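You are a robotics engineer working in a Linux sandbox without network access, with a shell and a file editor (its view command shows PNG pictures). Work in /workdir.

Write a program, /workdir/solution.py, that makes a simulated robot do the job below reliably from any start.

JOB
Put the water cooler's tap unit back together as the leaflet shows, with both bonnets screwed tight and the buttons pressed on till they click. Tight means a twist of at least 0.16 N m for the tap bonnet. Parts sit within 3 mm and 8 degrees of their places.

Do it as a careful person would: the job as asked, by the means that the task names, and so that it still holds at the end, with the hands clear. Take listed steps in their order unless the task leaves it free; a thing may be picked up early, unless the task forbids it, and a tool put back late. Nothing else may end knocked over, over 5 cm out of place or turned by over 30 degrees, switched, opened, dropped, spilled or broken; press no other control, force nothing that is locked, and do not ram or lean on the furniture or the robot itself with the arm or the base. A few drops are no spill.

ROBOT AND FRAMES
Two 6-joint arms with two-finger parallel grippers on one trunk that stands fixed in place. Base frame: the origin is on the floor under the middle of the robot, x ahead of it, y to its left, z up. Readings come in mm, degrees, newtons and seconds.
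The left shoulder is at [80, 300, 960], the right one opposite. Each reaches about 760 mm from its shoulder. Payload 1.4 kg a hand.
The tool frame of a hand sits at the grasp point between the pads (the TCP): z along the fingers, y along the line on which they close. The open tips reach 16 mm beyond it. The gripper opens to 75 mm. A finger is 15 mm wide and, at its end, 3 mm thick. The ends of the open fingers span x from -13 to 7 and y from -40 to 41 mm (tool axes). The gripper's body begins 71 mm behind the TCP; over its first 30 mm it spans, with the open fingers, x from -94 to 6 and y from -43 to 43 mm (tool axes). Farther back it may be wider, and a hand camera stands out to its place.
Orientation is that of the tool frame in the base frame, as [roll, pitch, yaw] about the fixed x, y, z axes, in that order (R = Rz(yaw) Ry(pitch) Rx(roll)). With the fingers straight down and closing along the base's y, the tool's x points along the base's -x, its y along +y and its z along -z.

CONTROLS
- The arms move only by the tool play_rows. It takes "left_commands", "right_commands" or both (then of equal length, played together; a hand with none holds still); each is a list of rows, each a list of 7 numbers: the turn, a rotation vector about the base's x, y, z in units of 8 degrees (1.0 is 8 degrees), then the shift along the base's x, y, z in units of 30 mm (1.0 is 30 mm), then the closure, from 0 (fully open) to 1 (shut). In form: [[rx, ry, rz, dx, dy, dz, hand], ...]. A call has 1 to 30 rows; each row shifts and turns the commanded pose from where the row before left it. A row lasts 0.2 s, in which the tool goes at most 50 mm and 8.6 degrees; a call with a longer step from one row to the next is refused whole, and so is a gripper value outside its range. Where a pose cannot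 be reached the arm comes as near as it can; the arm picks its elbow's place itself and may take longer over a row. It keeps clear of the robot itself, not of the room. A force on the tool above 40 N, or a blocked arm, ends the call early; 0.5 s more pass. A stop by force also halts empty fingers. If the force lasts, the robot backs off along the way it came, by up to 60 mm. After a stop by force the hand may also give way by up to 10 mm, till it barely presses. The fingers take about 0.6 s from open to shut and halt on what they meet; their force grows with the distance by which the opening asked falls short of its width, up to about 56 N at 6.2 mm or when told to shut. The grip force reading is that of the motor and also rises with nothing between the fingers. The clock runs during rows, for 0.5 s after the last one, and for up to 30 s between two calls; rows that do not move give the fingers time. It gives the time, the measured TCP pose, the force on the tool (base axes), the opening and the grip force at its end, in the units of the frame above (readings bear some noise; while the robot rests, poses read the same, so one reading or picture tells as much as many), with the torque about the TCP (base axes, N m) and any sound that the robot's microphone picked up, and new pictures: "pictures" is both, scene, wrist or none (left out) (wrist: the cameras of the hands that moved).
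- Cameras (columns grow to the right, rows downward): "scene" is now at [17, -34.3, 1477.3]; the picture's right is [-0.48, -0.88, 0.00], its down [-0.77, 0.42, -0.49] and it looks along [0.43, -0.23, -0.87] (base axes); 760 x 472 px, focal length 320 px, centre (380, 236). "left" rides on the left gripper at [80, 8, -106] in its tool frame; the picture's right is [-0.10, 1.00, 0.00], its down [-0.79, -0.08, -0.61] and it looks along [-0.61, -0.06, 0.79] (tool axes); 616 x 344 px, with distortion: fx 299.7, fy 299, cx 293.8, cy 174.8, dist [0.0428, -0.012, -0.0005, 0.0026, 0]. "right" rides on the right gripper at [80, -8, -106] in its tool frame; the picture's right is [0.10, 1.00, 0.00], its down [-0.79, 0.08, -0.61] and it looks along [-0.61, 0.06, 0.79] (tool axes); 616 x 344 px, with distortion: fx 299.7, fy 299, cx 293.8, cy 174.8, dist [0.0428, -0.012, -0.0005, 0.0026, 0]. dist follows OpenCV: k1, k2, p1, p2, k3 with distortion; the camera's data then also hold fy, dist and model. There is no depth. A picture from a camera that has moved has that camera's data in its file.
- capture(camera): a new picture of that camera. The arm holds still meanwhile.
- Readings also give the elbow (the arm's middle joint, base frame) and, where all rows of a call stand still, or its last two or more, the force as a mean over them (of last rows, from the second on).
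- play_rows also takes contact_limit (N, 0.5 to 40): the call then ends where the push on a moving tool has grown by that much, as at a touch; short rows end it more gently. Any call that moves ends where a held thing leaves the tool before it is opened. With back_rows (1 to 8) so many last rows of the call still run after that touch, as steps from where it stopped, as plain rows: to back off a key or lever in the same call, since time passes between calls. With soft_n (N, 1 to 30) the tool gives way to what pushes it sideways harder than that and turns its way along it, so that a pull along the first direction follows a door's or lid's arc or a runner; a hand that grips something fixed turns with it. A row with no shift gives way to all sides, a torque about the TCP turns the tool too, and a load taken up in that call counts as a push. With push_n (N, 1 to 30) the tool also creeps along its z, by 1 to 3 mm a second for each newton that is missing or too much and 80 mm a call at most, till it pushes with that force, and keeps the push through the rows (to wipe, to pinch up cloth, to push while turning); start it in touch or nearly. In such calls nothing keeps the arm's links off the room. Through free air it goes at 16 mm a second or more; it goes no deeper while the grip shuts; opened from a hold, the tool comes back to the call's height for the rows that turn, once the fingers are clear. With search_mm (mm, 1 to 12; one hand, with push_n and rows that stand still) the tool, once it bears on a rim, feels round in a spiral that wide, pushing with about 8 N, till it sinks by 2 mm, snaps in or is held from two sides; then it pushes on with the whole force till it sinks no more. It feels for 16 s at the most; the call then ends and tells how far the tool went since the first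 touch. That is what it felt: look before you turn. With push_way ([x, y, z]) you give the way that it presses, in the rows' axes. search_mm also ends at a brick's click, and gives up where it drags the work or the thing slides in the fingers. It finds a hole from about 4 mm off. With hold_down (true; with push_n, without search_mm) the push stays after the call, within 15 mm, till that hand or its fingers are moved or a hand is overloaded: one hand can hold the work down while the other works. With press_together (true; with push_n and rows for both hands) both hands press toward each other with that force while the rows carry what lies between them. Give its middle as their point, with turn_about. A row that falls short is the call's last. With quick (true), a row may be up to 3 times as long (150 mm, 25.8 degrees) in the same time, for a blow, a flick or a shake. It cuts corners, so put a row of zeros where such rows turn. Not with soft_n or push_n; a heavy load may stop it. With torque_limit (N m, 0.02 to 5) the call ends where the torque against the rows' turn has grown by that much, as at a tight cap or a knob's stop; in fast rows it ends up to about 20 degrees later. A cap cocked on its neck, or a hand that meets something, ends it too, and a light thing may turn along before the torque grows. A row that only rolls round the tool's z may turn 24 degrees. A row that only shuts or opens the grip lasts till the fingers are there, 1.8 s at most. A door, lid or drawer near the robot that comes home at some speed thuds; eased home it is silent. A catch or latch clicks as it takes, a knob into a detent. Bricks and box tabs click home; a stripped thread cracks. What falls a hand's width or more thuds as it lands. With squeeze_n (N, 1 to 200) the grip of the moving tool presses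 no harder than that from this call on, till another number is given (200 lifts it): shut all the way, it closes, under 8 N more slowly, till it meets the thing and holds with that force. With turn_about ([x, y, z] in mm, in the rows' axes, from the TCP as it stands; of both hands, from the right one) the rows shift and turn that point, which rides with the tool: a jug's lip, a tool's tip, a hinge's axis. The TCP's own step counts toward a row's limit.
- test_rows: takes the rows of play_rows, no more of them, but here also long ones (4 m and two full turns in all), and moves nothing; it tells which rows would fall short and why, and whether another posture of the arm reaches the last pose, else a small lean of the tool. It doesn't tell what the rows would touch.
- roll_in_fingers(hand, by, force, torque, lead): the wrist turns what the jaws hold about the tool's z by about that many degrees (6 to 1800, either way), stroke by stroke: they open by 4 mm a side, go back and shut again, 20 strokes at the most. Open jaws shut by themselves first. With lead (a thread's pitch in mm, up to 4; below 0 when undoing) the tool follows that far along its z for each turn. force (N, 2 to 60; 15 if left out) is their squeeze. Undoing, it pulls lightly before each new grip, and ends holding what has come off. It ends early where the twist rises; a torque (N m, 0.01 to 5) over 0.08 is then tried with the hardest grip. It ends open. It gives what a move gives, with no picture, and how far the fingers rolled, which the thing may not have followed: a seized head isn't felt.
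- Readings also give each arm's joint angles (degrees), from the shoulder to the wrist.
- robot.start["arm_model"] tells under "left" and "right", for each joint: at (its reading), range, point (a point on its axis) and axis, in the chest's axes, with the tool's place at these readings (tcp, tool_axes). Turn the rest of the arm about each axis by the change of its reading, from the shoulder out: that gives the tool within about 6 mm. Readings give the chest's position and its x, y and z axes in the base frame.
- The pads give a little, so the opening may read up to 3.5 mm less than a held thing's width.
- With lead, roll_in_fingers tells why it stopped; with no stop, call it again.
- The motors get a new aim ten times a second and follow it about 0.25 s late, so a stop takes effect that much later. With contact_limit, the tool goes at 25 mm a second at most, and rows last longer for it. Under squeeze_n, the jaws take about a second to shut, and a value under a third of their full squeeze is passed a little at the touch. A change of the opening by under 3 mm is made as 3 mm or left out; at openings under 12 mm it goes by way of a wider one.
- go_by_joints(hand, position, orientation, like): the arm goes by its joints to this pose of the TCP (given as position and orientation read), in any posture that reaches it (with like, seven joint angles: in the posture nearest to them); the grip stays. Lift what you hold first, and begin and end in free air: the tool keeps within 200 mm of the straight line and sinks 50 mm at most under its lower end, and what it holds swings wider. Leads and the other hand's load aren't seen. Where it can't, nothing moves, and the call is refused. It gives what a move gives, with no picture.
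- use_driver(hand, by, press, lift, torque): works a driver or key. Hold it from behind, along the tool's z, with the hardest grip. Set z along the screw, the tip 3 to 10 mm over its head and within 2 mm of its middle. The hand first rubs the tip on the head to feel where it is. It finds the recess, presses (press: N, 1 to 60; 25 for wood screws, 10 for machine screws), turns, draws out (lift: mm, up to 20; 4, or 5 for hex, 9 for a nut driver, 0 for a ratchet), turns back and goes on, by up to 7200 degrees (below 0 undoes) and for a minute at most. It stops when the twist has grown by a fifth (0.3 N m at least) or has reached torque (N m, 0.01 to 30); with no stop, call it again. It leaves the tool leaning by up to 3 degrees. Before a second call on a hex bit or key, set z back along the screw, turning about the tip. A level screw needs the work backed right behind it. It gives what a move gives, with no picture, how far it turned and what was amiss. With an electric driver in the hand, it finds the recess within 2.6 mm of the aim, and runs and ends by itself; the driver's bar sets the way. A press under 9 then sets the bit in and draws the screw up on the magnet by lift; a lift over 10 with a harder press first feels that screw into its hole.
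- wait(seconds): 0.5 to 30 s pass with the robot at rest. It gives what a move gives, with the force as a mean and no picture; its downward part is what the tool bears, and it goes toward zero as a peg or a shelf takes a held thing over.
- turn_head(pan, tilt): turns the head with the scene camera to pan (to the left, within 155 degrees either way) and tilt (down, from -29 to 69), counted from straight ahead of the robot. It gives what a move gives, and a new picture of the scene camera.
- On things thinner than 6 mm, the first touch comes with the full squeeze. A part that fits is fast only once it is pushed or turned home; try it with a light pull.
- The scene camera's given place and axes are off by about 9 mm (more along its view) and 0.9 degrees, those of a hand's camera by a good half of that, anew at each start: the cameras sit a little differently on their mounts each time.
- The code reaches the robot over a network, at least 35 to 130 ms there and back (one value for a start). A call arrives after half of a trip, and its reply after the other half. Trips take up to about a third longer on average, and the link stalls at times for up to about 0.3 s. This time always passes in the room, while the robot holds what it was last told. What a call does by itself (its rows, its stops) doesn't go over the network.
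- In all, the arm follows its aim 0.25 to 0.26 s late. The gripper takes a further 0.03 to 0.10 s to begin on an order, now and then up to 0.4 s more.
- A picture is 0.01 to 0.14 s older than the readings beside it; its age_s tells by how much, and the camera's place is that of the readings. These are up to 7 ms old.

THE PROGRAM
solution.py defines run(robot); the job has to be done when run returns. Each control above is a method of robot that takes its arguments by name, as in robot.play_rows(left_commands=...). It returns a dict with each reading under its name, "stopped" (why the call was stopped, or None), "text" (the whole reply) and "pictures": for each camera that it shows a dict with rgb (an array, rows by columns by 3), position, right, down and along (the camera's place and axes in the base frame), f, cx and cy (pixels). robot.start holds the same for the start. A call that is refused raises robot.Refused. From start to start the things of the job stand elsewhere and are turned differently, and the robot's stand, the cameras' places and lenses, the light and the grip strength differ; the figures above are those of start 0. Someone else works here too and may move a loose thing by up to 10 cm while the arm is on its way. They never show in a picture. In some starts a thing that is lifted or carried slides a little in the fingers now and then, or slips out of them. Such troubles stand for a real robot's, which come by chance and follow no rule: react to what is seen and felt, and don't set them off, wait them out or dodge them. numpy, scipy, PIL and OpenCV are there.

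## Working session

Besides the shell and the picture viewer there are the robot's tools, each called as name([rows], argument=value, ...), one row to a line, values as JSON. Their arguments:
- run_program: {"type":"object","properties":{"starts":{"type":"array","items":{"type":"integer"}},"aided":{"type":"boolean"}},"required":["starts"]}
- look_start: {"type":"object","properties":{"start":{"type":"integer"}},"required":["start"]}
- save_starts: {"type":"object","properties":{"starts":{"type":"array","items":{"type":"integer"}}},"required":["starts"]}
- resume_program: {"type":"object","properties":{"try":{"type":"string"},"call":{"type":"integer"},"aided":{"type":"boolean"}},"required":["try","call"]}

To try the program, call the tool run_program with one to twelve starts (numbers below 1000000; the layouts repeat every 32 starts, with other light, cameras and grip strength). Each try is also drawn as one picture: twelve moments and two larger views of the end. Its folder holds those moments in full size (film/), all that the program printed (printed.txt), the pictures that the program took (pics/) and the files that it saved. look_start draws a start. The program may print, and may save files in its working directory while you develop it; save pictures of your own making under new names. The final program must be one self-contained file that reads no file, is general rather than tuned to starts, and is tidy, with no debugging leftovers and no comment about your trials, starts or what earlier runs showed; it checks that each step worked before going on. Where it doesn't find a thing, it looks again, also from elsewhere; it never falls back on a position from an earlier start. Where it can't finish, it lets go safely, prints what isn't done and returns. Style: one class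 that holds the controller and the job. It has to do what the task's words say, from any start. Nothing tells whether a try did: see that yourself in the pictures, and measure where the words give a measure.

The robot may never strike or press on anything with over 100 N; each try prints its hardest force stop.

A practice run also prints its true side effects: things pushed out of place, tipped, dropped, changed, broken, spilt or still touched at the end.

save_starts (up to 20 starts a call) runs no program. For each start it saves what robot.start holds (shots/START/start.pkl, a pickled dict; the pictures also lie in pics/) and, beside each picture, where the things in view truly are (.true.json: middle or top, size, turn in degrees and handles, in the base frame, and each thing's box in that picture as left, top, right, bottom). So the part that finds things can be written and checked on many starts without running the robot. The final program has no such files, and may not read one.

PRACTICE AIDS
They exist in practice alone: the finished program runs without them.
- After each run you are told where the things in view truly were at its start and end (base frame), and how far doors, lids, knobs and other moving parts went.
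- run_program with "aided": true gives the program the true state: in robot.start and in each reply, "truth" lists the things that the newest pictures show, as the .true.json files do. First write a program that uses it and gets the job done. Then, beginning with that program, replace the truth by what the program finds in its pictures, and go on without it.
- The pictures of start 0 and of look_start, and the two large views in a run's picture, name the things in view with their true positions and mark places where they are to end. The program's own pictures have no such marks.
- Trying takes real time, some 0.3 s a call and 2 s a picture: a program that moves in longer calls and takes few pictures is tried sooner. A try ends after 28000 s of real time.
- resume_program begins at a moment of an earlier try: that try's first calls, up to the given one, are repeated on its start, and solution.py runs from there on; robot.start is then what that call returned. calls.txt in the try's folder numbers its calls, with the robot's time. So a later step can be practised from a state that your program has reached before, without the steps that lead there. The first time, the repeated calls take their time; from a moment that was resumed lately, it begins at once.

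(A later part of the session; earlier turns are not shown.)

```bash
cd /workdir && wc -l src/*.py dev/*.py && cat src/b_models.py
```

```text
   356 src/a_geom.py
   210 src/b_models.py
    74 src/b_models_dev.py
   281 src/c_see.py
   242 src/d_move.py
   141 src/e_find.py
   206 src/e_plan.py
   549 src/f_job.py
    61 dev/ba.py
    42 dev/ba2.py
    26 dev/base0.py
    58 dev/base1.py
     6 dev/build.py
    52 dev/bundle.py
     7 dev/calls.py
    18 dev/det.py
    10 dev/ed.py
    43 dev/edg.py
    43 dev/kin.py
    31 dev/lash.py
    19 dev/lash2.py
    51 dev/layouts.py
    28 dev/lib.py
    22 dev/mont.py
    16 dev/om.py
    20 dev/room.py
    24 dev/sfm.py
    11 dev/smoke.py
    34 dev/surv.py
    21 dev/why.py
   133 dev/x_dev.py
    16 dev/x_e1.py
    23 dev/x_e2.py
    16 dev/x_e3.py
    31 dev/x_grip.py
     3 dev/x_run.py
    24 dev/x_settle.py
  2948 total


# ---------------------------------------------------------------- models
# A thing's origin is the middle of its foot, z up. The unit's origin is under its pan's middle,
# x towards its back wall.

TAP_SPACING, TAP_TOP = 52.1, 178.0


def finger_shape(side):
    outer = np.array([[6.3, 0.6, 15.9], [7.3, 2.2, 12.4], [5.9, 7.7, -9.6], [6.5, 9.7, -17.6],
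                      [6.3, 16.3, -32.6], [6.3, 21, -43.6]])
    inner = np.array([[-2.2, 0, 15.6], [-7.4, 0, 12.4], [-20.7, 0.2, -2.6], [-34.7, 1.25, -17.6],
                      [-46.5, 2, -30.6], [-52, 2.6, -35.6]])
    cuts = np.stack([outer, inner, outer * [1, 0, 1] + inner * Y, inner + 2.5 * Y], axis=1)
    blanks = [np.vstack(cuts[:3]), np.vstack(cuts[2:]),
              np.vstack([cuts[5], block((-94, 6.5), (2, 25.5), (-71, -53))])]
    return shape([], [np.vstack([outer[::-1], inner]) * [1, side, 1]], [b * [1, side, 1] for b in blanks])


def unit_shape():
    solids = [soft_block((-48.3, 81.7), (-100, 100), (-20, 12.2), 3.3),
              soft_block((46, 80.2), (-95.3, 95.3), (0, 168.1), 6)]
    lines = [oblong((-29.8, 29.8), (-85.8, 85.8), 17.8), oblong((-33.9, 33.9), (-89.9, 89.9), 17.8)]
    blanks = []
    for side in (1, -1):
        tap = shift(y=side * TAP_SPACING)
        solids += [carry(tap, lathe((13, 151.9), (13.3, TAP_TOP))),
                   carry(tap, lathe((4.1, 131.9), (6.5, 153), sides=16))]
        lines += [carry(tap, ring(9.3, TAP_TOP)), carry(tap, ring(13.1, 159))]
        blanks.append(carry(tap @ shift(z=160) @ turn(Y * np.pi / 2), lathe((6.5, 12), (6.5, 48), sides=8)))
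    return shape(solids, [closed(line) for line in lines], blanks)


def pan_shape():
    walls = [block((-29, 29), (-85, 85), (0, 2))]
    for side in (1, -1):
        walls += [block((26.7 * side, 29 * side), (-85, 85), (0, 23.5)),
                  block((-29, 29), (82.7 * side, 85 * side), (0, 23.5))]
    body = np.vstack([oblong((-28.3, 28.3), (-84.2, 84.2), 0, 4.5), oblong((-29, 29), (-85, 85), 23.5, 4.5)])
    return shape([body, lathe((12.8, 3), (12.8, 6.8))], [closed(oblong((-26.7, 26.7), (-82.7, 82.7), 23.5, 3))], walls=walls)


def grille_shape():
    slots = [oblong((-18.9, 18.9), (side * (18 + 9 * k) - 1.85, side * (18 + 9 * k) + 1.85), 9)
             for k in range(7) for side in (1, -1)]
    lines = [closed(line) for line in [ring(6, 9), oblong((-29.1, 29.1), (-85.2, 85.2), 9, 5.3), *slots]]
    return shape([], lines, [block((-29, 29), (-85, 85), (5, 9), 5.3), block((-25.3, 25.3), (-81.3, 81.3), (0, 5))])


FINGERS = [finger_shape(side) for side in (1, -1)]
PALM = shape([block((-94, 6), (-37, 37), (-91, -66)), block((-87, -1), (-43, 43), (-91, -71)),
              block((-93, -70), (-15, 15), (-109, -91)), lathe((28, -150), (28, -91), sides=12) - 44 * X])
STALK = shape([block((-17, 72), (-12, 12), (-126, -115)),
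               np.array([[x, y, z] for x, z in ((80, -103), (98, -118), (85, -134), (67, -120)) for y in (-21, 21)], float)])
UNIT = unit_shape()
MAT = shape([], [closed(oblong((-223.5, 91.5), (-380, 380), 0))])
SHAPES = {
    'pan': pan_shape(),
    'float': shape([lathe((10.9, 0), (10.9, 13.6)), lathe((5, 13), (5, 21.2), (3.5, 23.7), sides=16)]),
    'grille': grille_shape(),
    'seal': shape([lathe((7.4, 0), (8.7, 2), (9.05, 21.8))], [closed(ring(3.35, 21.8))]),
    'plunger': shape([lathe((8.55, 11), (8.55, 14.9)), lathe((3.5, 14), (3.5, 50.2), (2.3, 52.9), sides=16),
                      lathe((1.9, 0), (2.9, 2.6), (2.9, 12), sides=16)]),
    'spring': shape([lathe((5.8, -0.2), (6.35, 1), (6.35, 16), (5.5, 17.3))]),
    'bonnet': shape([lathe((17.3, 0), (17.3, 41.7), (14.7, 46), sides=32)],
                    [closed(ring(14.4, 0)), closed(ring(4.2, 46))]),
    'button': shape([lathe((12.85, 0), (12.8, 13.1), (11.25, 15), (5, 16.7))]),
}

# Balls that cover the arm up to the gripper: joint, centre in that joint's frame, radius.
ARM_BALLS = np.array([[1, 0, 0, z, 48] for z in range(0, 265, 44)]
                     + [[2, -min(z, 60), 0, z, 40] for z in range(35, 246, 35)]
                     + [[3, -50, 0, 35, 38], [3, -55, 0, 74, 42], [4, 0, 0, -5, 42], [4, 0, 0, 30, 30]], float)
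MOUNT_PLATE = shape([block((-200, 172), (-405, 405), (798, 864))])
HEAD_POST = block((-60, 60), (-45, 45), (860, 1500))
TABLE_TOP = block((-260, 400), (-1500, 1500), (-60, 0))
# Kept clear, in the mat's frame: the wall, the leaflet and its stand, the next workplaces.
SURROUNDINGS = [(np.eye(4), block((285, 400), (-1500, 1500), (0, 900))),
                (np.eye(4), block((99, 300), (-223, 223), (0, 100))),
                (shift(100, 0, 100) @ turn(Y * 35 * DEG), block((0, 120), (-213, 213), (0, 330))),
                (np.eye(4), block((-110, 60), (455, 1200), (0, 205))),
                (np.eye(4), block((-260, 300), (440, 1200), (0, 15))),
                (np.eye(4), block((-260, 58), (-1200, -447), (0, 135))),
                (np.eye(4), block((90, 300), (-1200, -490), (0, 400)))]
# Sockets, pegs and rails that belong to the mat.
SURROUNDINGS += [(shift(26, y), lathe((8, 0), (8, 12))) for y in (-235, 235)]
SURROUNDINGS += [(shift(-52, y), lathe((4, 0), (4, 6))) for y in (-166, 166)]
SURROUNDINGS += [(shift(0, y), block((-200, -117), (-4, 4), (0, 10))) for y in (-55, -156)]


def arm_balls(frames):
    joints = frames[ARM_BALLS[:, 0].astype(int)]
    return np.einsum('nab,nb->na', joints[:, :3, :3], ARM_BALLS[:, 1:4]) + joints[:, :3, 3]


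# The joints read wrong by about this much, but such that the tool's place is right in one posture.
JOINT_ERROR = np.array([0.6, 1.0, 0.7, 3.5, 2.5, 2.5]) * DEG
TRUED_POSTURE = np.array([0, 20, 85, 75, 0, 0]) * DEG
HAND_MASS_CENTRE = np.array([-44, 0, -110])
FLEX = np.array([0, 0, 0, 0.007, 0.007, 0.007]) * DEG
DRIFT = np.array([0.12, 0.12, 0.12, 0.25, 0.3, 0.25]) * DEG
STIFFNESS = np.array([80, 80, 80, 10, 10, 10]) * 1000.0
FRICTION = np.array([0.22, 0.55, 0.45, 0.36, 0.3, 0.3]) * DEG
# Free play to either side, which the arm's weight takes up in all but the first joint.
BACKLASH = np.array([0.135, 0.03, 0, 0, 0, 0]) * DEG


def grasp(spot, lean, width, spin=0.0, depth=11.0, merit=0.0):
    """Tool pose in a part's frame, leant by lean degrees, with the fingers reaching down to spot."""
    frame = tool_axes(spin * DEG, lean * DEG) @ shift(z=-depth)
    frame[:3, 3] += np.array(spot) - Z * carry(frame, FINGERS[0].pieces[0].corners)[:, 2].min()
    return SimpleNamespace(hold=frame, width=width, lean=lean, merit=merit)


def round_grasps(low, width, leans, best):
    return [grasp((0, 0, low), lean, width, merit=-abs(lean - best) / 10) for lean in leans]


def crosswise_grasps(height, width, leans):
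    """Grasps with the pads on a round part's axis, by which it can be taken when it lies."""
    return [SimpleNamespace(hold=shift(z=height) @ tool_axes(0, lean * DEG) @ shift(z=-11), width=width, lean=lean, merit=-4)
            for lean in leans]


def endwise_grasps(length):
    """Grasps of a lying part by its two ends."""
    return [SimpleNamespace(hold=shift(z=length / 2) @ turn(X * side * np.pi / 2) @ shift(z=-depth), width=length, lean=0,
                            merit=-depth / 2) for side in (1, -1) for depth in (8, 15)]


FALLEN_LEANS = (65, 90, 115, 140, -50, -70, -90, -115)
LEANS = (-20, 0, 15, 25, 35, 42, 48, 53)
SIDE_LEANS = (-52, -45, -35, -20, 0, 20, 35, 45, 52)
GRASPS = {
    'pan': [grasp((x, 83.8, 12), lean, 2.3) for x in (-12, 0) for lean in SIDE_LEANS]
    + [grasp((-27.8, y, 12), lean, 2.3, 90) for y in (-68, -40, 0, 40, 68) for lean in SIDE_LEANS],
    'float': round_grasps(14.5, 10, LEANS, 50),
    'grille': [grasp((0, y, 4.8), lean, 58, 90) for y in (0, 30, 55, 73) for lean in SIDE_LEANS],
    'seal': round_grasps(14.5, 18, LEANS, 40) + crosswise_grasps(18, 18, FALLEN_LEANS),
    'plunger': round_grasps(32, 7, LEANS + (65,), 40) + crosswise_grasps(30, 7, FALLEN_LEANS),
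    'spring': round_grasps(6, 12.7, LEANS, 40) + crosswise_grasps(11, 12.7, FALLEN_LEANS),
    'bonnet': [grasp((0, 0, 18), lean, 34.6, depth=7, merit=-abs(lean - 70) / 20)
               for lean in (*range(40, 141, 10), *range(-140, -39, 10))] + endwise_grasps(46),
    'button': round_grasps(3, 25.6, LEANS, 40) + round_grasps(7, 25.6, (56,), 20) + crosswise_grasps(8, 25.6, FALLEN_LEANS),
}
# Height of each part's foot in the unit, and how far it sinks from first touch to there.
SEATS = {'pan': (12.2, 6), 'float': (16.2, 3), 'grille': (31, 6), 'seal': (166, 12), 'plunger': (177, 11),
         'spring': (192, 38), 'bonnet': (169, 62), 'button': (221.3, 9)}
PAD = np.array([0, 0, 11.0])
TILTS = {'pan': (10, 14, 18, 23), 'float': (9, 13, 17), 'grille': (10, 14, 18, 23)}
BANKS = {'float': 10, 'grille': 3.5, 'seal': 10, 'plunger': 8, 'spring': 10, 'bonnet': 8, 'button': 12}
SQUEEZE = {'pan': 200, 'float': 20, 'grille': 200, 'seal': 20, 'plunger': 25, 'spring': 12, 'bonnet': 200, 'button': 200}


def resting(kind, tilt, lift=0.0):
    """Pose of a part that lies over the origin with its axis tilted by so many degrees."""
    frame = turn(Y * tilt * DEG) @ shift(*-SHAPES[kind].middle)
    return shift(z=lift - carry(frame, SHAPES[kind].corners)[:, 2].min()) @ frame


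# How the parts are laid out, then how else they can come to lie.
RESTS = {'pan': [resting('pan', 0), resting('pan', 180)],
         'float': [resting('float', tilt) for tilt in (0, 90, 125)],
         'grille': [resting('grille', 0, 10), resting('grille', 0), resting('grille', 180)],
         'seal': [resting('seal', tilt) for tilt in (0, 90, 180)],
         'plunger': [resting('plunger', tilt) for tilt in (0, 98)],
         'spring': [resting('spring', tilt) for tilt in (0, 90)],
         'bonnet': [resting('bonnet', tilt) for tilt in (90, 0, 180)],
         'button': [resting('button', tilt) for tilt in (0, 90, 180)]}
# Colours as logarithms against the mat's (brightness, red, blue), and how far the hues may stray.
COLOURS = {'pan': (-1.12, 0.37, -0.15, 0.13), 'grille': (0.28, 0.36, -0.18, 0.13), 'bonnet': (-0.88, 0.33, -0.14, 0.13),
           'float': (-0.66, 1.6, -0.95, 0.3), 'seal': (-0.74, 0.97, -1.33, 0.28), 'blue button': (-0.24, -0.1, 0.58, 0.2),
           'grey button': (0.24, 0.35, -0.16, 0.11), 'plunger': (0.18, 0.38, -0.32, 0.14), 'spring': (-0.18, 0.26, -0.11, 0.14)}
PARTS = ('blue button', 'seal', 'seal', 'float', 'grille', 'pan', 'bonnet', 'bonnet', 'plunger', 'plunger',
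         'grey button', 'spring', 'spring')
TABLE_EDGE = -238.0
CELL = 2.0
CHART = np.dstack(np.broadcast_arrays(*np.mgrid[-270:270:CELL, -500:500:CELL], 14.0))


def chart_cell(point):
    return tuple(((point - CHART[0, 0])[:2] / CELL).astype(int).clip(0, np.array(CHART.shape[:2]) - 1))


# The leaflet's steps: the part and its tap (1 is cold, on the left; 0 is the drip tray).
STEPS = [('pan', 0), ('float', 0), ('grille', 0), *product(('seal', 'plunger', 'spring', 'bonnet'), (1, -1)),
         ('blue button', 1), ('grey button', -1)]
GUIDES = {'float': 'pan', 'grille': 'pan', 'spring': 'plunger', 'bonnet': 'plunger', 'button': 'plunger'}
SURVEY_SPOTS = [(-150, 120), (-140, 330), (80, 300), (20, 170)]
SPARE_SPOTS = [(-60, 0), (-200, 0), (-200, 250), (-60, 400), (-60, 250), (150, 330), (40, 130)]
GAP = 5.0
STROKE_OPENING = 48.0
DRAG_OPENING = 44.0
DRAG_LEANS = (0, 20, 35, 45, 52, 55, 58, 61)


def seat(kind, side):
    """A part's final pose in the unit's frame."""
    return shift(0, side * TAP_SPACING, SEATS[kind][0])


# Pushes that bring a part home (N); how far above its seat it may be let go; how far off it may then sit.
TUCKS = {'pan': 1.7, 'float': 0.7, 'grille': 1.4}
PRESSES = {'seal': (6, 10), 'plunger': (6,), 'bonnet': (4,), 'button': (7, 11, 14, 17)}
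ENTERED = {'pan': 2.8, 'float': 1.6, 'grille': 3, 'seal': 10.6, 'plunger': 8, 'spring': 3, 'bonnet': 5.6, 'button': 4}
FEELS = [(0, 0), (-1.5, 0), (0, 1.3), (1.5, 0), (0, -1.3), (-3, 0), (-1.5, 1.8), (1.5, 1.8), (3, 0), (1.5, -1.8), (-1.5, -1.8), (0, 0)]
HOME = {'pan': 3.5, 'float': 2, 'grille': 4, 'seal': 3, 'plunger': 3, 'spring': 6, 'bonnet': 7.7}
SITS = {'pan': (2.8, 1.8, 3), 'float': (2.8, 1.6, 6), 'grille': (2.8, 1.8, 3), 'seal': (3, 3, 12), 'plunger': (3, 3, 8),
        'spring': (4, 4, 15), 'button': (3, 3, 9)}
```

```bash
cd /workdir && cat src/f_job.py | head -520
```

```text
    # ------------------------------------------------------------ looking

    def observe(self, hand, target, prefer, ranges=(220, 290, 370), room=30, keep_clear=()):
        """Brings a hand's camera to see the target clear of the fingers, along a line that prefer rates high."""
        if hand.opening < 70:
            self.set_opening(hand, 75)
        obstacles, points = np.array([*self.obstacles(hand), *keep_clear]), self.hand_points(hand.opening)
        camera, options = self.local(hand.camera), []
        ray = camera[:3, :3] @ unit(np.array([0, -0.18, 1]))
        for distance, lean, swing in product(ranges, range(-24, 61, 12), range(-60, 61, 15)):
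            axes = tool_axes(azimuth(target - hand.shoulder) + swing * DEG, lean * DEG)
            frame = pose(axes, target - carry(axes, camera[:3, 3] + distance * ray))
            joints = backward(self.base(hand), frame)
            if self.spare(hand, joints, frame) > 4:
                ease = 1 - 0.05 * joints[4] ** 2 - 0.05 * joints[5] ** 2 - max(55 - joints[2] / DEG, 0) / 100
                options.append((prefer(carry(axes, ray)) * ease / distance ** 0.7, frame, joints))
        failures = 0
        for _, frame, joints in sorted(options, key=lambda option: -option[0]):
            sight = np.linspace((frame @ camera)[:3, 3], target, 60)[:-8]
            if distances(obstacles, sight).min() > 4 and self.clearance(hand, joints, points, obstacles, 70) > room:
                failures += 1
                if self.travel(hand, frame) or failures == 3:
                    break
        return failures and np.abs(self.miss(hand, frame, PAD)[3:]).max() < 30

    def recheck(self, views, thing, others=()):
        """Fits a thing where it should be and, if that fits badly, where it may have slid to.

        Returns whether the pictures show it.
        """
        need, before = self.least_support(thing), (self.state, self.doubt.copy())
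        support = self.fit(views, [thing, *others], need)
        if not 0 <= support < need + 0.25:
            return support > 0
        after, (self.state, self.doubt) = (self.state, self.doubt), before
        if thing is self.unit:
            self.loosen(thing, (0, 0, 3), (5, 5, 0))
            if views[0].camera.parent.arm:
                drift = views[0].camera.parent.states[6:12]
                self.doubt[drift, drift] += (2 * DRIFT) ** 2
        elif thing.parent.arm:
            self.loosen(thing, (2, 8, 2), (4, 0.4, 4), PAD)
        elif thing.parent is self.unit:
            self.loosen(thing, (6, 6, 2), (2, 2, 4))
        else:
            self.loosen(thing, (0, 0, 10), (8, 8, 0), carry(self.local(thing), thing.model.middle))
        better = max(support, need) + 0.12
        if self.fit(views, [thing, *others], better, 2) >= better:
            return True
        self.state, self.doubt = after
        return support >= need

    @staticmethod
    def least_support(thing):
        return 0.35 if thing.name in ('pan', 'spring') else 0.5

    def sight(self, hand):
        """Takes a picture and places the camera by the unit and mat."""
        view = self.look(hand.camera)
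        if hand.opening > 4 and not hand.held:
            self.fit([view], hand.fingers)
        self.recheck([view], self.unit, [self.mat])
        return view

    def study(self, part, hands, guide=None):
        """Fits a part to fresh pictures of these hands' cameras. Returns whether they show it."""
        views = [self.sight(hand) for hand in hands]
        if guide:
            self.fit(views, [guide], self.least_support(guide))
        return self.recheck(views, part)

    def look_from_head(self):
        for hand in self.hands:
            self.park(hand)
        return self.open_view('scene', self.take_reply(self.robot.turn_head(pan=0, tilt=58))['pictures']['scene'])

    def look_down(self, target, ranges):
        """Charted pictures, one or none, of a place on the table from above."""
        for hand in sorted(self.hands, key=lambda hand: -hand.side * target[1]):
            self.park(self.other(hand))
            if not hand.held and self.observe(hand, target, lambda ray: ray[2] ** 2, ranges):
                return [self.chart(self.sight(hand))]
        return []

    def calibrate(self, hand):
        """Learns an arm's errors from pictures of the unit."""
        good = 0
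        for x, y, slope in ((-60, 40, 0.6), (0, 0, 0.85), (-40, 90, 0.5), (-100, 0, 0.8), (-60, -40, 0.7)):
            target = carry(self.where(self.unit), [x, y * hand.side, 70])
            if self.observe(hand, target, lambda ray: 1 - abs(ray[2] + slope), (310, 380), 35 if good else 60):
                view = self.look(hand.camera)
                self.fit([view], hand.fingers)
                good += self.fit([view], [self.unit, self.mat], 0.76, 12) >= 0.76
                if good == 2:
                    return
        self.insist(good, f'the {hand.name} camera did not find the unit')

    def survey(self):
        """Finds the unit, the arms' errors and the parts."""
        for _ in range(3):
            overview = self.look_from_head()
            if self.find_mat(overview):
                break
        self.loosen(self.mat, 0, (6, 6, 0))
        views = []
        for hand in self.hands:
            self.park(self.other(hand))
            self.calibrate(hand)
        for side, (x, y) in product((-1, 1), SURVEY_SPOTS):
            views += self.look_down(carry(self.where(self.mat), [x, y * side, 10]), (310, 380))
        views.append(self.overview())
        for part in self.parts:
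            found = self.locate(views, part, RESTS[part.kind][:1])
            if found and found[0][0] > 1.5 and part.kind != 'bonnet':
                self.lay(part, found[0][1], 3, 1.5)
            else:
                self.inspect(views, part, found, RESTS[part.kind][:1])
        for part in self.parts:
            if not part.known:
                self.hunt(part, views)
        self.surveyed = True

    def inspect(self, views, part, found, rests):
        """Looks closely at likely places of a part, and adds the pictures to the views."""
        for _, frame in found:
            close = [] if part.known else self.look_down(carry(frame, part.model.middle), (210, 260, 320))
            views += close
            if close:
                self.confirm(close[0], part, frame, rests)

    def overview(self):
        view = self.look_from_head()
        self.recheck([view], self.unit, [self.mat])
        return self.chart(view)

    def hunt(self, part, views=()):
        """Looks for a part from more and more places, beginning where it was last seen."""
        mat, last, views = self.where(self.mat), self.where(part)[:3, 3], [*views] or [self.overview()]
        spots = [carry(mat, [x, y * side, 10]) for x, y in SURVEY_SPOTS + SPARE_SPOTS for side in (1, -1)]
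        spots = sorted([last * [1, 1, 0] + (TABLE + 10) * Z, *spots], key=lambda spot: np.linalg.norm(spot - last))
        for first in range(0, len(spots), 3):
            for spot in spots[first:first + 3]:
                views += self.look_down(spot, (310, 380))
            self.inspect(views, part, self.locate(views, part, RESTS[part.kind]), RESTS[part.kind])
            if part.known:
                return

    # ------------------------------------------------------------ taking and laying down

    def approach(self, hand, part, hold, opening):
        """Brings the open fingers round a part, looking at it on the way."""
        def goal(distance):
            return self.backed_off(self.where(part) @ hold, distance)

        self.park(self.other(hand))
        self.set_opening(hand, opening)
        self.insist(self.travel(hand, goal(75)) or self.travel(hand, goal(50)), f'found no way to the {part.name}')
        planned = goal(0)
        for distance in (30, 8, 0):
            if part.parent is self.mat:
                self.loosen(part, 0, (0.5, 0.5, 0))
            if not self.study(part, [hand]) and part.parent is self.mat:
                part.known, doubted, part.doubted = distance < 30, part.doubted, True
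                self.insist(doubted, f'the {part.name} has moved')
            self.insist(part.known and np.linalg.norm((goal(0) - planned)[:3, 3]) < 10, f'the {part.name} has moved')
            if distance == 30:
                self.setbacks.append(goal(0))
            self.insist(not distance or self.glide(hand, goal(distance), contact_limit=15), f'the way to the {part.name} is blocked')
            self.settle(hand, goal(distance), PAD, (2, 2, 2, 1.5, 1.5, 1.5) if distance else (1.5, 1.5, 1.5, 0.8, 0.8, 0.8), 5)
        self.insist(np.abs(self.miss(hand, goal(0), PAD)[3:]).max() < 3, f'the hand did not reach the {part.name}')

    def grips(self, hand, width):
        return max(width - 4.5, 1) < hand.opening < width + 2

    def shut(self, hand, part, grasp):
        self.set_opening(hand, 0, squeeze_n=SQUEEZE[part.kind])
        if not self.grips(hand, grasp.width) or SQUEEZE[part.kind] < 200:
            self.set_opening(hand, 0)
        if not self.grips(hand, grasp.width):
            self.set_opening(hand, grasp.width + 2 * GAP)
            self.insist(False, f'the fingers missed the {part.name}')

    def take(self, move):
        hand, part, grasp = move.hand, move.part, move.grasp
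        self.approach(hand, part, move.spin @ grasp.hold, grasp.width + 2 * self.gap())
        self.shut(hand, part, grasp)
        self.setbacks.clear()
        if part.parent is self.mat:
            part.home, part.doubted = self.local(part), False
        off = inverse(self.where(hand)) @ self.where(part) @ move.spin @ grasp.hold
        centred = pose(turn(Y * rotation_vector(off)[1]), carry(off, PAD) * [1, 0, 1]) @ shift(*-PAD)
        self.put(part, hand, self.where(hand) @ centred @ inverse(grasp.hold), (0.7, 1.5, 0.7), (0.6, 0.25, 0.6), PAD)
        hand.held, hand.move = part, move
        self.carry_on(move, self.glide(hand, shift(z=20) @ self.where(hand)))
        self.glide(hand, self.backed_off(self.where(hand), 30))
        self.carry_on(move, True)
        self.study(part, [hand])

    def drag(self, move):
        """Hooks a fingertip over a part's rear edge and draws it over the table."""
        hand, part = move.hand, move.part
        self.approach(hand, part, move.hold, DRAG_OPENING)
        part.drags += 1
        self.press(hand, 3, move.tip)
        path = self.line(hand, shift(*move.pull) @ move.sink @ self.where(part) @ move.hold, stride=2.5)
        self.insist(not np.isnan(path).any(), 'the drag is out of reach')
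        self.follow(hand, path, learn=0, lead=np.array([self.bend(hand, joints, 1.5, move.tip) for joints in path]))
        self.let_up(hand)
        self.lay(part, shift(*move.pull) @ self.where(part), 0, 0)
        self.glide(hand, shift(*-0.1 * move.pull + 45 * Z) @ self.where(hand), learn=0)
        part.known = False

    def carry_on(self, move, arrived):
        """Checks a stage of a carry, and allows for a little sliding in the fingers."""
        self.insist(self.grips(move.hand, move.grasp.width), f'the {move.part.name} slipped out')
        self.insist(arrived, f'the way with the {move.part.name} is blocked')
        self.loosen(move.part, (0.2, 1, 0.2), (0.4, 0.05, 0.4), PAD)

    def destination(self, move):
        """Where the part is to go. A seat follows the part that it rests on or slides over."""
        if move.side is None:
            return self.where(self.mat) @ move.target
        frame = np.eye(4)
        if move.guide:
            guide = self.local(move.guide)
            top = carry(guide, Z * move.guide.model.corners[:, 2].max())
            frame = shift(top[0], top[1] - move.side * TAP_SPACING) @ turn(Z * azimuth(guide[:3, 0]) * (not move.side))
        return self.where(self.unit) @ frame @ move.aside @ move.target

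    def goal(self, move, height):
        return shift(z=height) @ self.destination(move) @ inverse(self.local(move.part))

    def foot(self, move):
        return self.local(move.part)[:3, 3]

    def height(self, move):
        return self.where(move.part)[2, 3] - self.destination(move)[2, 3]

    def release(self, move, frame, parent, turns, shifts):
        """Opens the fingers round a part that is then expected at frame, and draws back."""
        hand = move.hand
        self.put(move.part, parent, frame, turns, shifts)
        hand.held = None
        self.set_opening(hand, move.grasp.width + 2 * GAP - 2)
        self.insist(self.glide(hand, self.backed_off(self.where(hand), 50)), 'the hand did not get clear')

    def lay_down(self, move):
        hand, part = move.hand, move.part
        self.park(self.other(hand))
        self.carry_on(move, self.travel(hand, self.goal(move, 40)))
        self.study(part, [hand])
        self.carry_on(move, self.glide(hand, self.goal(move, 10)))
        self.study(part, [hand])
        self.settle(hand, self.goal(move, 4), PAD, (1.5, 1.5, 3, 3, 3, 1), 4)
        self.lower(move, -0.5, 3)
        level = self.destination(move)
        self.release(move, shift(*(self.where(part) - level)[:2, 3]) @ level, self.mat, (0, 0, 3), (2, 2, 0.2))
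        self.study(part, [hand])

    # ------------------------------------------------------------ seating

    def watch(self, move):
        """Looks at the part and its seat with both hands' cameras. The grille hides too much of the pan."""
        return self.study(move.part, self.hands, None if move.part.kind == 'grille' else move.guide)

    def post_observer(self, move):
        hand, target = move.hand, self.destination(move)[:3, 3] + Z * min(SEATS[move.part.kind][1], 30)
        across, steep = unit(carry(self.where(hand), PAD) - self.where(hand.camera)[:3, 3]), not move.side
        keep_clear = [bounds(self.goal(move, 0), piece.corners) for piece in PALM.pieces + STALK.pieces]
        self.observe(self.other(hand), target, lambda ray: (1 - (ray @ across) ** 2) * np.hypot(*ray[:2]) ** 0.5
                     * (min(-ray[2], 0.7) if steep else 1), keep_clear=keep_clear)

    def align(self, move, height):
        """Holds the part over its seat, till fresh pictures no longer change the aim."""
        allowed = (0.5, 1.5, 0.3, 0.5, 0.4, 1.2) if move.part.model.radius > 50 else (1.5, 1.5, 8, 0.35, 0.35, 1.2)
        for attempt in range(5):
            before = self.miss(move.hand, self.goal(move, height), self.foot(move))
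            self.watch(move)
            change = self.miss(move.hand, self.goal(move, height), self.foot(move)) - before
            self.settle(move.hand, self.goal(move, height), self.foot(move), allowed)
            if np.hypot(*change[3:5]) < 0.7 and np.hypot(*before[3:5]) < 2:
                break

    @staticmethod
    def allowance(move, play):
        return 2, 2, 0.5 if move.part.model.radius > 50 else 8, play, play, 1.2

    def lower(self, move, height, play=0.5):
        """Sinks the part in short steps, which keeps the push light, till it is at height or sinks no more."""
        stalls = 0
        while stalls < 2 and self.height(move) > height + 0.6:
            before = self.height(move)
            goal = self.goal(move, max(before - 4.5, height - 1 - stalls))
            self.nudge(move.hand, goal, self.foot(move), self.allowance(move, play), learn=0)
            self.insist(self.grips(move.hand, move.grasp.width), f'the {move.part.name} slipped out')
            stalls = stalls + 1 if self.height(move) > before - 0.7 else 0

    def feel(self, move):
        """Slides a part that stays on a rim round its aim with a light push. Returns whether it sank in."""
        hand, foot, rim = move.hand, self.foot(move), self.height(move)
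        across = self.where(hand)[:3, 1] * [1, 1, 0]
        for along, aside in FEELS:
            goal = shift(*along * np.cross(across, Z) + aside * across) @ self.goal(move, self.height(move))
            push = self.bend(hand, self.true_joints(hand), 4 if move.part.kind == 'bonnet' else 2.5, foot)
            self.nudge(hand, goal, foot, self.allowance(move, 0.5), learn=0, lead=push)
            self.insist(self.grips(hand, move.grasp.width), f'the {move.part.name} slipped out')
            if self.height(move) < rim - 2.3:
                move.aside = shift(*-self.miss(hand, self.goal(move, 0), foot)[3:5] / 2) @ move.aside
                return True
        self.let_up(hand)
        return False

    def insert(self, move):
        """Lowers a part till it has entered its seat, feeling for the way in wherever it catches."""
        for _ in range(3):
            self.lower(move, 0)
            if self.height(move) < ENTERED[move.part.kind] or not self.feel(move):
                break
        return self.height(move) < ENTERED[move.part.kind]

    def tuck(self, move):
        """Draws a tilted tray part forward till its low edge is at the rim, so that it falls in squarely."""
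        allowed = (1, 2, 0.3, 0.5, 0.6, 1) if move.part.model.radius > 50 else (2, 2, 8, 0.5, 0.5, 1)
        for pull in (1, 2):
            move.aside[0, 3] = -pull * TUCKS[move.part.kind]
            self.settle(move.hand, self.goal(move, max(self.height(move), 0.5)), self.foot(move), allowed, 2, learn=0)
            self.watch(move)
            if self.low_edge(move)[:, 0].max() < 0.7:
                break

    def low_edge(self, move):
        """For each end of a held part, how far its lowest front point is behind and above its place."""
        corners = move.part.model.corners[move.part.model.corners[:, 2] < 3]
        home = self.destination(move) @ inverse(move.aside @ move.target) @ seat(move.part.kind, move.side)
        placed = carry(inverse(home) @ self.where(move.part), corners)
        left = placed[:, 1] > placed[:, 1].mean()
        return np.array([placed[left].min(0), placed[~left].min(0)])[:, ::2] - corners.min(0)[::2]

    def is_home(self, move):
        """Whether a held part has clicked, or has sunk into its seat at both ends."""
        if move.part.kind == 'button':
            return 'snap' in self.sounds
        behind, above = self.low_edge(move).T
        return above.max() < HOME[move.part.kind] and -4 < behind.min() <= behind.max() < (1.2 if move.part.kind in TUCKS else 4)

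    def mate(self, move):
        """Brings a held part home, trying again a little aside where it stays on a rim."""
        hand, part, depth = move.hand, move.part, SEATS[move.part.kind][1]
        self.park(self.other(hand))
        self.carry_on(move, any(self.travel(hand, self.goal(move, depth + rise)) for rise in (22, 14, 7)))
        self.study(part, [hand])
        self.carry_on(move, self.glide(hand, self.goal(move, depth + 6)))
        self.post_observer(move)
        for _ in range(4):
            move.aside, self.sounds = shift(1.2 * TUCKS.get(part.kind, 0)), ''
            self.align(move, depth + 3)
            if part.kind == 'bonnet':
                self.lower(move, 22, 1)
                self.align(move, 20)
            for force in PRESSES.get(part.kind, ()) if self.insert(move) else ():
                if 'snap' not in self.sounds:
                    self.press(hand, force, self.foot(move))
            self.let_up(hand)
            self.loosen(self.unit, (0, 0, 0.2), (0.3, 0.3, 0))
            self.doubt[hand.states[6:12], hand.states[6:12]] += BACKLASH ** 2
            if move.guide:
                self.loosen(move.guide, (0, 0, 0.1), (0.3, 0.3, 0))
            self.carry_on(move, True)
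            self.tuck(move) if part.kind in TUCKS else self.watch(move)
            if self.is_home(move):
                return
            self.carry_on(move, self.glide(hand, shift(z=depth + 5 - self.height(move)) @ self.where(hand), learn=0))
        self.insist(False, f'the {part.name} did not go home')

    def misplacement(self, part, side):
        """How far a part is from its seat: sideways and upward in mm, and its tilt in degrees."""
        off = inverse(self.where(self.unit) @ seat(part.kind, side)) @ self.where(part)
        middle = carry(off, part.model.middle) - part.model.middle
        return np.array([np.hypot(*middle[:2]), middle[2], np.arccos(min(off[2, 2], 1)) / DEG])

    def leave_seated(self, move):
        """Lets go of a part on its seat and checks that it sits."""
        part, frame = move.part, self.where(self.unit) @ seat(move.part.kind, move.side)
        big = part.model.radius > 50
        self.release(move, frame, self.unit, (2, 1.5, 0.5) if big else (3, 3, 0), (0.8, 0.8, 1.5))
        seen = self.watch(move)
        if not seen:
            self.observe(move.hand, frame[:3, 3] + 15 * Z, lambda ray: 1 - abs(ray[2] + 0.6))
            part.known = self.study(part, [move.hand])
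        self.insist(part.known, f'the {part.name} fell off its seat')
        self.insist((self.misplacement(part, move.side) < SITS[part.kind]).all(), f'the {part.name} sits askew')
        if part.kind == 'pan':
            found = inverse(frame) @ self.where(part)
            level = shift(*found[:2, 3].clip(-1.5, 1.5)) @ turn(Z * wrap(2 * azimuth(found[:3, 0])) / 2)
            self.put(part, self.unit, frame @ level, (0, 0, 0.3), (0.6, 0.6, 0.1))

    # ------------------------------------------------------------ screwing

    def twist(self, hand, part, angle, step, force, limit):
        """Turns the gripped bonnet clockwise, pressing it down. Gives the angle reached and whether it jammed."""
        axis, start = shift(*self.where(part)[:3, 3]), self.where(hand)
        path = [backward(self.base(hand), axis @ turn(-Z * turned) @ inverse(axis) @ start)
                for turned in np.linspace(0, angle, int(np.ceil(angle / DEG / step - 0.01)) + 1)]
        self.insist(not np.isnan(path).any(), 'the turn is out of reach')
        self.press(hand, force, PAD)
        bends = np.array([self.bend(hand, joints, force, PAD) for joints in path[1:]])
        done = self.follow(hand, path[1:], learn=0, lead=bends, torque_limit=limit)
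        self.let_up(hand)
        return -rotation_vector(self.where(hand) @ inverse(start))[2], not done

    def start_thread(self, move):
        """Gives the bonnet its first turn as far as there is room, then lets go."""
        hand, part = move.hand, move.part
        self.park(self.other(hand))
        axis, obstacles, angle = shift(*self.where(part)[:3, 3]), self.obstacles(hand), 0
        while angle < 60 * DEG and self.rate_pose(hand, axis @ turn(-Z * (angle + 10 * DEG)) @ inverse(axis) @ self.where(hand),
                                                  STROKE_OPENING, obstacles):
            angle += 10 * DEG
        if angle:
            self.twist(hand, part, angle, 2, 5, 0.2)
        self.release(move, self.where(self.unit) @ shift(z=7) @ seat('bonnet', move.side), self.unit, (1, 1, 0), (0.4, 0.4, 2))

    def screw(self, part, side):
        """Turns a bonnet down stroke by stroke, till a fresh grip can't turn it any farther."""
        hand, grasp, first, last = self.plan_strokes(part)

        def tool(spin):
            return shift(*self.where(part)[:3, 3]) @ turn(Z * spin) @ grasp.hold

        self.approach(hand, part, inverse(self.where(part)) @ tool(first), STROKE_OPENING)
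        jammed, total = False, 0
        while total < 5.5 * 2 * np.pi:
            self.shut(hand, part, grasp)
            yaw = azimuth(self.local(self.unit)[:3, 0])
            if jammed:
                turned, tight = self.twist(hand, part, 12 * DEG, 0.6, 8, 0.28)
            else:
                turned, tight = self.twist(hand, part, first - last, 3, 6, 0.18)
            total += max(turned, 20 * DEG)
            self.set_opening(hand, STROKE_OPENING)
            self.loosen(self.unit, (0, 0, 1.5 if jammed or tight else 0.3), (0.4, 0.4, 0), carry(self.local(self.unit), self.local(part)[:3, 3]))
            self.loosen(part, 0, (0, 0, 0.5))
            if jammed or tight:
                self.study(part, [hand])
            dragged = yaw - azimuth(self.local(self.unit)[:3, 0]) > 2 * DEG
            if (jammed and tight or dragged) and self.misplacement(part, side)[1] < 1.5:
                self.insist(self.glide(hand, self.backed_off(self.where(hand), 50)), 'the hand did not get clear')
                return
            jammed = tight and not jammed
            now = azimuth((self.where(hand) @ inverse(grasp.hold))[:3, 0])
            back = [backward(self.base(hand), tool(spin)) for spin in np.linspace(now, first, int(abs(first - now) / DEG / 6) + 2)[1:]]
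            self.insist(not np.isnan(back).any() and self.follow(hand, back), 'the way round the bonnet is blocked')
            self.study(part, [hand])
            self.settle(hand, tool(first), PAD, (1.5, 1.5, 5, 0.8, 0.8, 1.5), 3)
        self.insist(False, 'the bonnet does not get tight')

    # ------------------------------------------------------------ the job

    def get_clear(self, hand):
        """Draws a hand that is close to something back along the line that gains the most room."""
        points, obstacles, here = self.hand_points(hand.opening, hand.held), self.obstacles(hand), self.where(hand)
        now, options = self.clearance(hand, self.true_joints(hand), points, obstacles), []
        goals = [self.backed_off(here, 45), shift(z=30) @ here, shift(*-40 * here[:3, 2]) @ here, shift(-40) @ here]
        for merit, goal in zip((3, 6 if hand.held else 0, 0, -3), goals):
            path = self.line(hand, goal)
            if not np.isnan(path).any():
                room = [self.clearance(hand, joints, points, obstacles, 20) for joints in path]
                options.append((merit + np.mean(room) + 5 * min(min(room) - now, 0), goal))
        merit, goal = max(options, key=lambda option: option[0], default=(now, here))
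        if now < 15 and merit > now + 1:
            self.glide(hand, goal, learn=0)

    def recover(self):
        """After trouble: lays down what is still held and gets both hands clear."""
        for hand in self.hands:
            if hand.held and not self.grips(hand, hand.move.grasp.width):
                self.put(hand.held, self.mat, self.where(hand.held), 0, 0)
                hand.held.known, hand.held = False, None
            self.get_clear(hand)
        for hand in self.hands:
            if hand.held:
                part, key = hand.held, (hand.name, hand.move.number)
                stops = (self.best_move(part, {key: (20, np.eye(4))}, self.ways_to_take(part, frame)) for frame in self.free_rests(part))
                stop = next(filter(None, stops), None)
                self.insist(stop, f'found no place to lay the {part.name} down')
                self.lay_down(stop)

    def advance(self, name, side):
        """Makes one carry of a step. Returns whether the step is then done."""
        started = self.placed.get((name, side))
        if not started:
            parts = [part for part in self.parts if part.name == name and not any(part is other for other in self.placed.values())]
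            for part in parts:
                if not part.known:
                    self.hunt(part)
            parts = [part for part in parts if part.parent is self.unit and part.known] or [part for part in parts if part.known]
            self.insist(parts, f'the {name} is not to be seen')
            for hand in self.hands:
                self.park(hand)
            move = self.plan(parts, side)
            if move.pull is not None:
                self.drag(move)
                return False
            self.take(move)
            if move.side is None:
                self.lay_down(move)
                return False
            move.guide = self.placed.get((GUIDES.get(move.part.kind), side))
            self.mate(move)
            self.start_thread(move) if name == 'bonnet' else self.leave_seated(move)
            self.placed[name, side] = move.part
        if name == 'bonnet':
            self.screw(self.placed[name, side], side)
        return True

    def install(self, name, side):
        for _ in range(10):
            try:
                self.recover()
```

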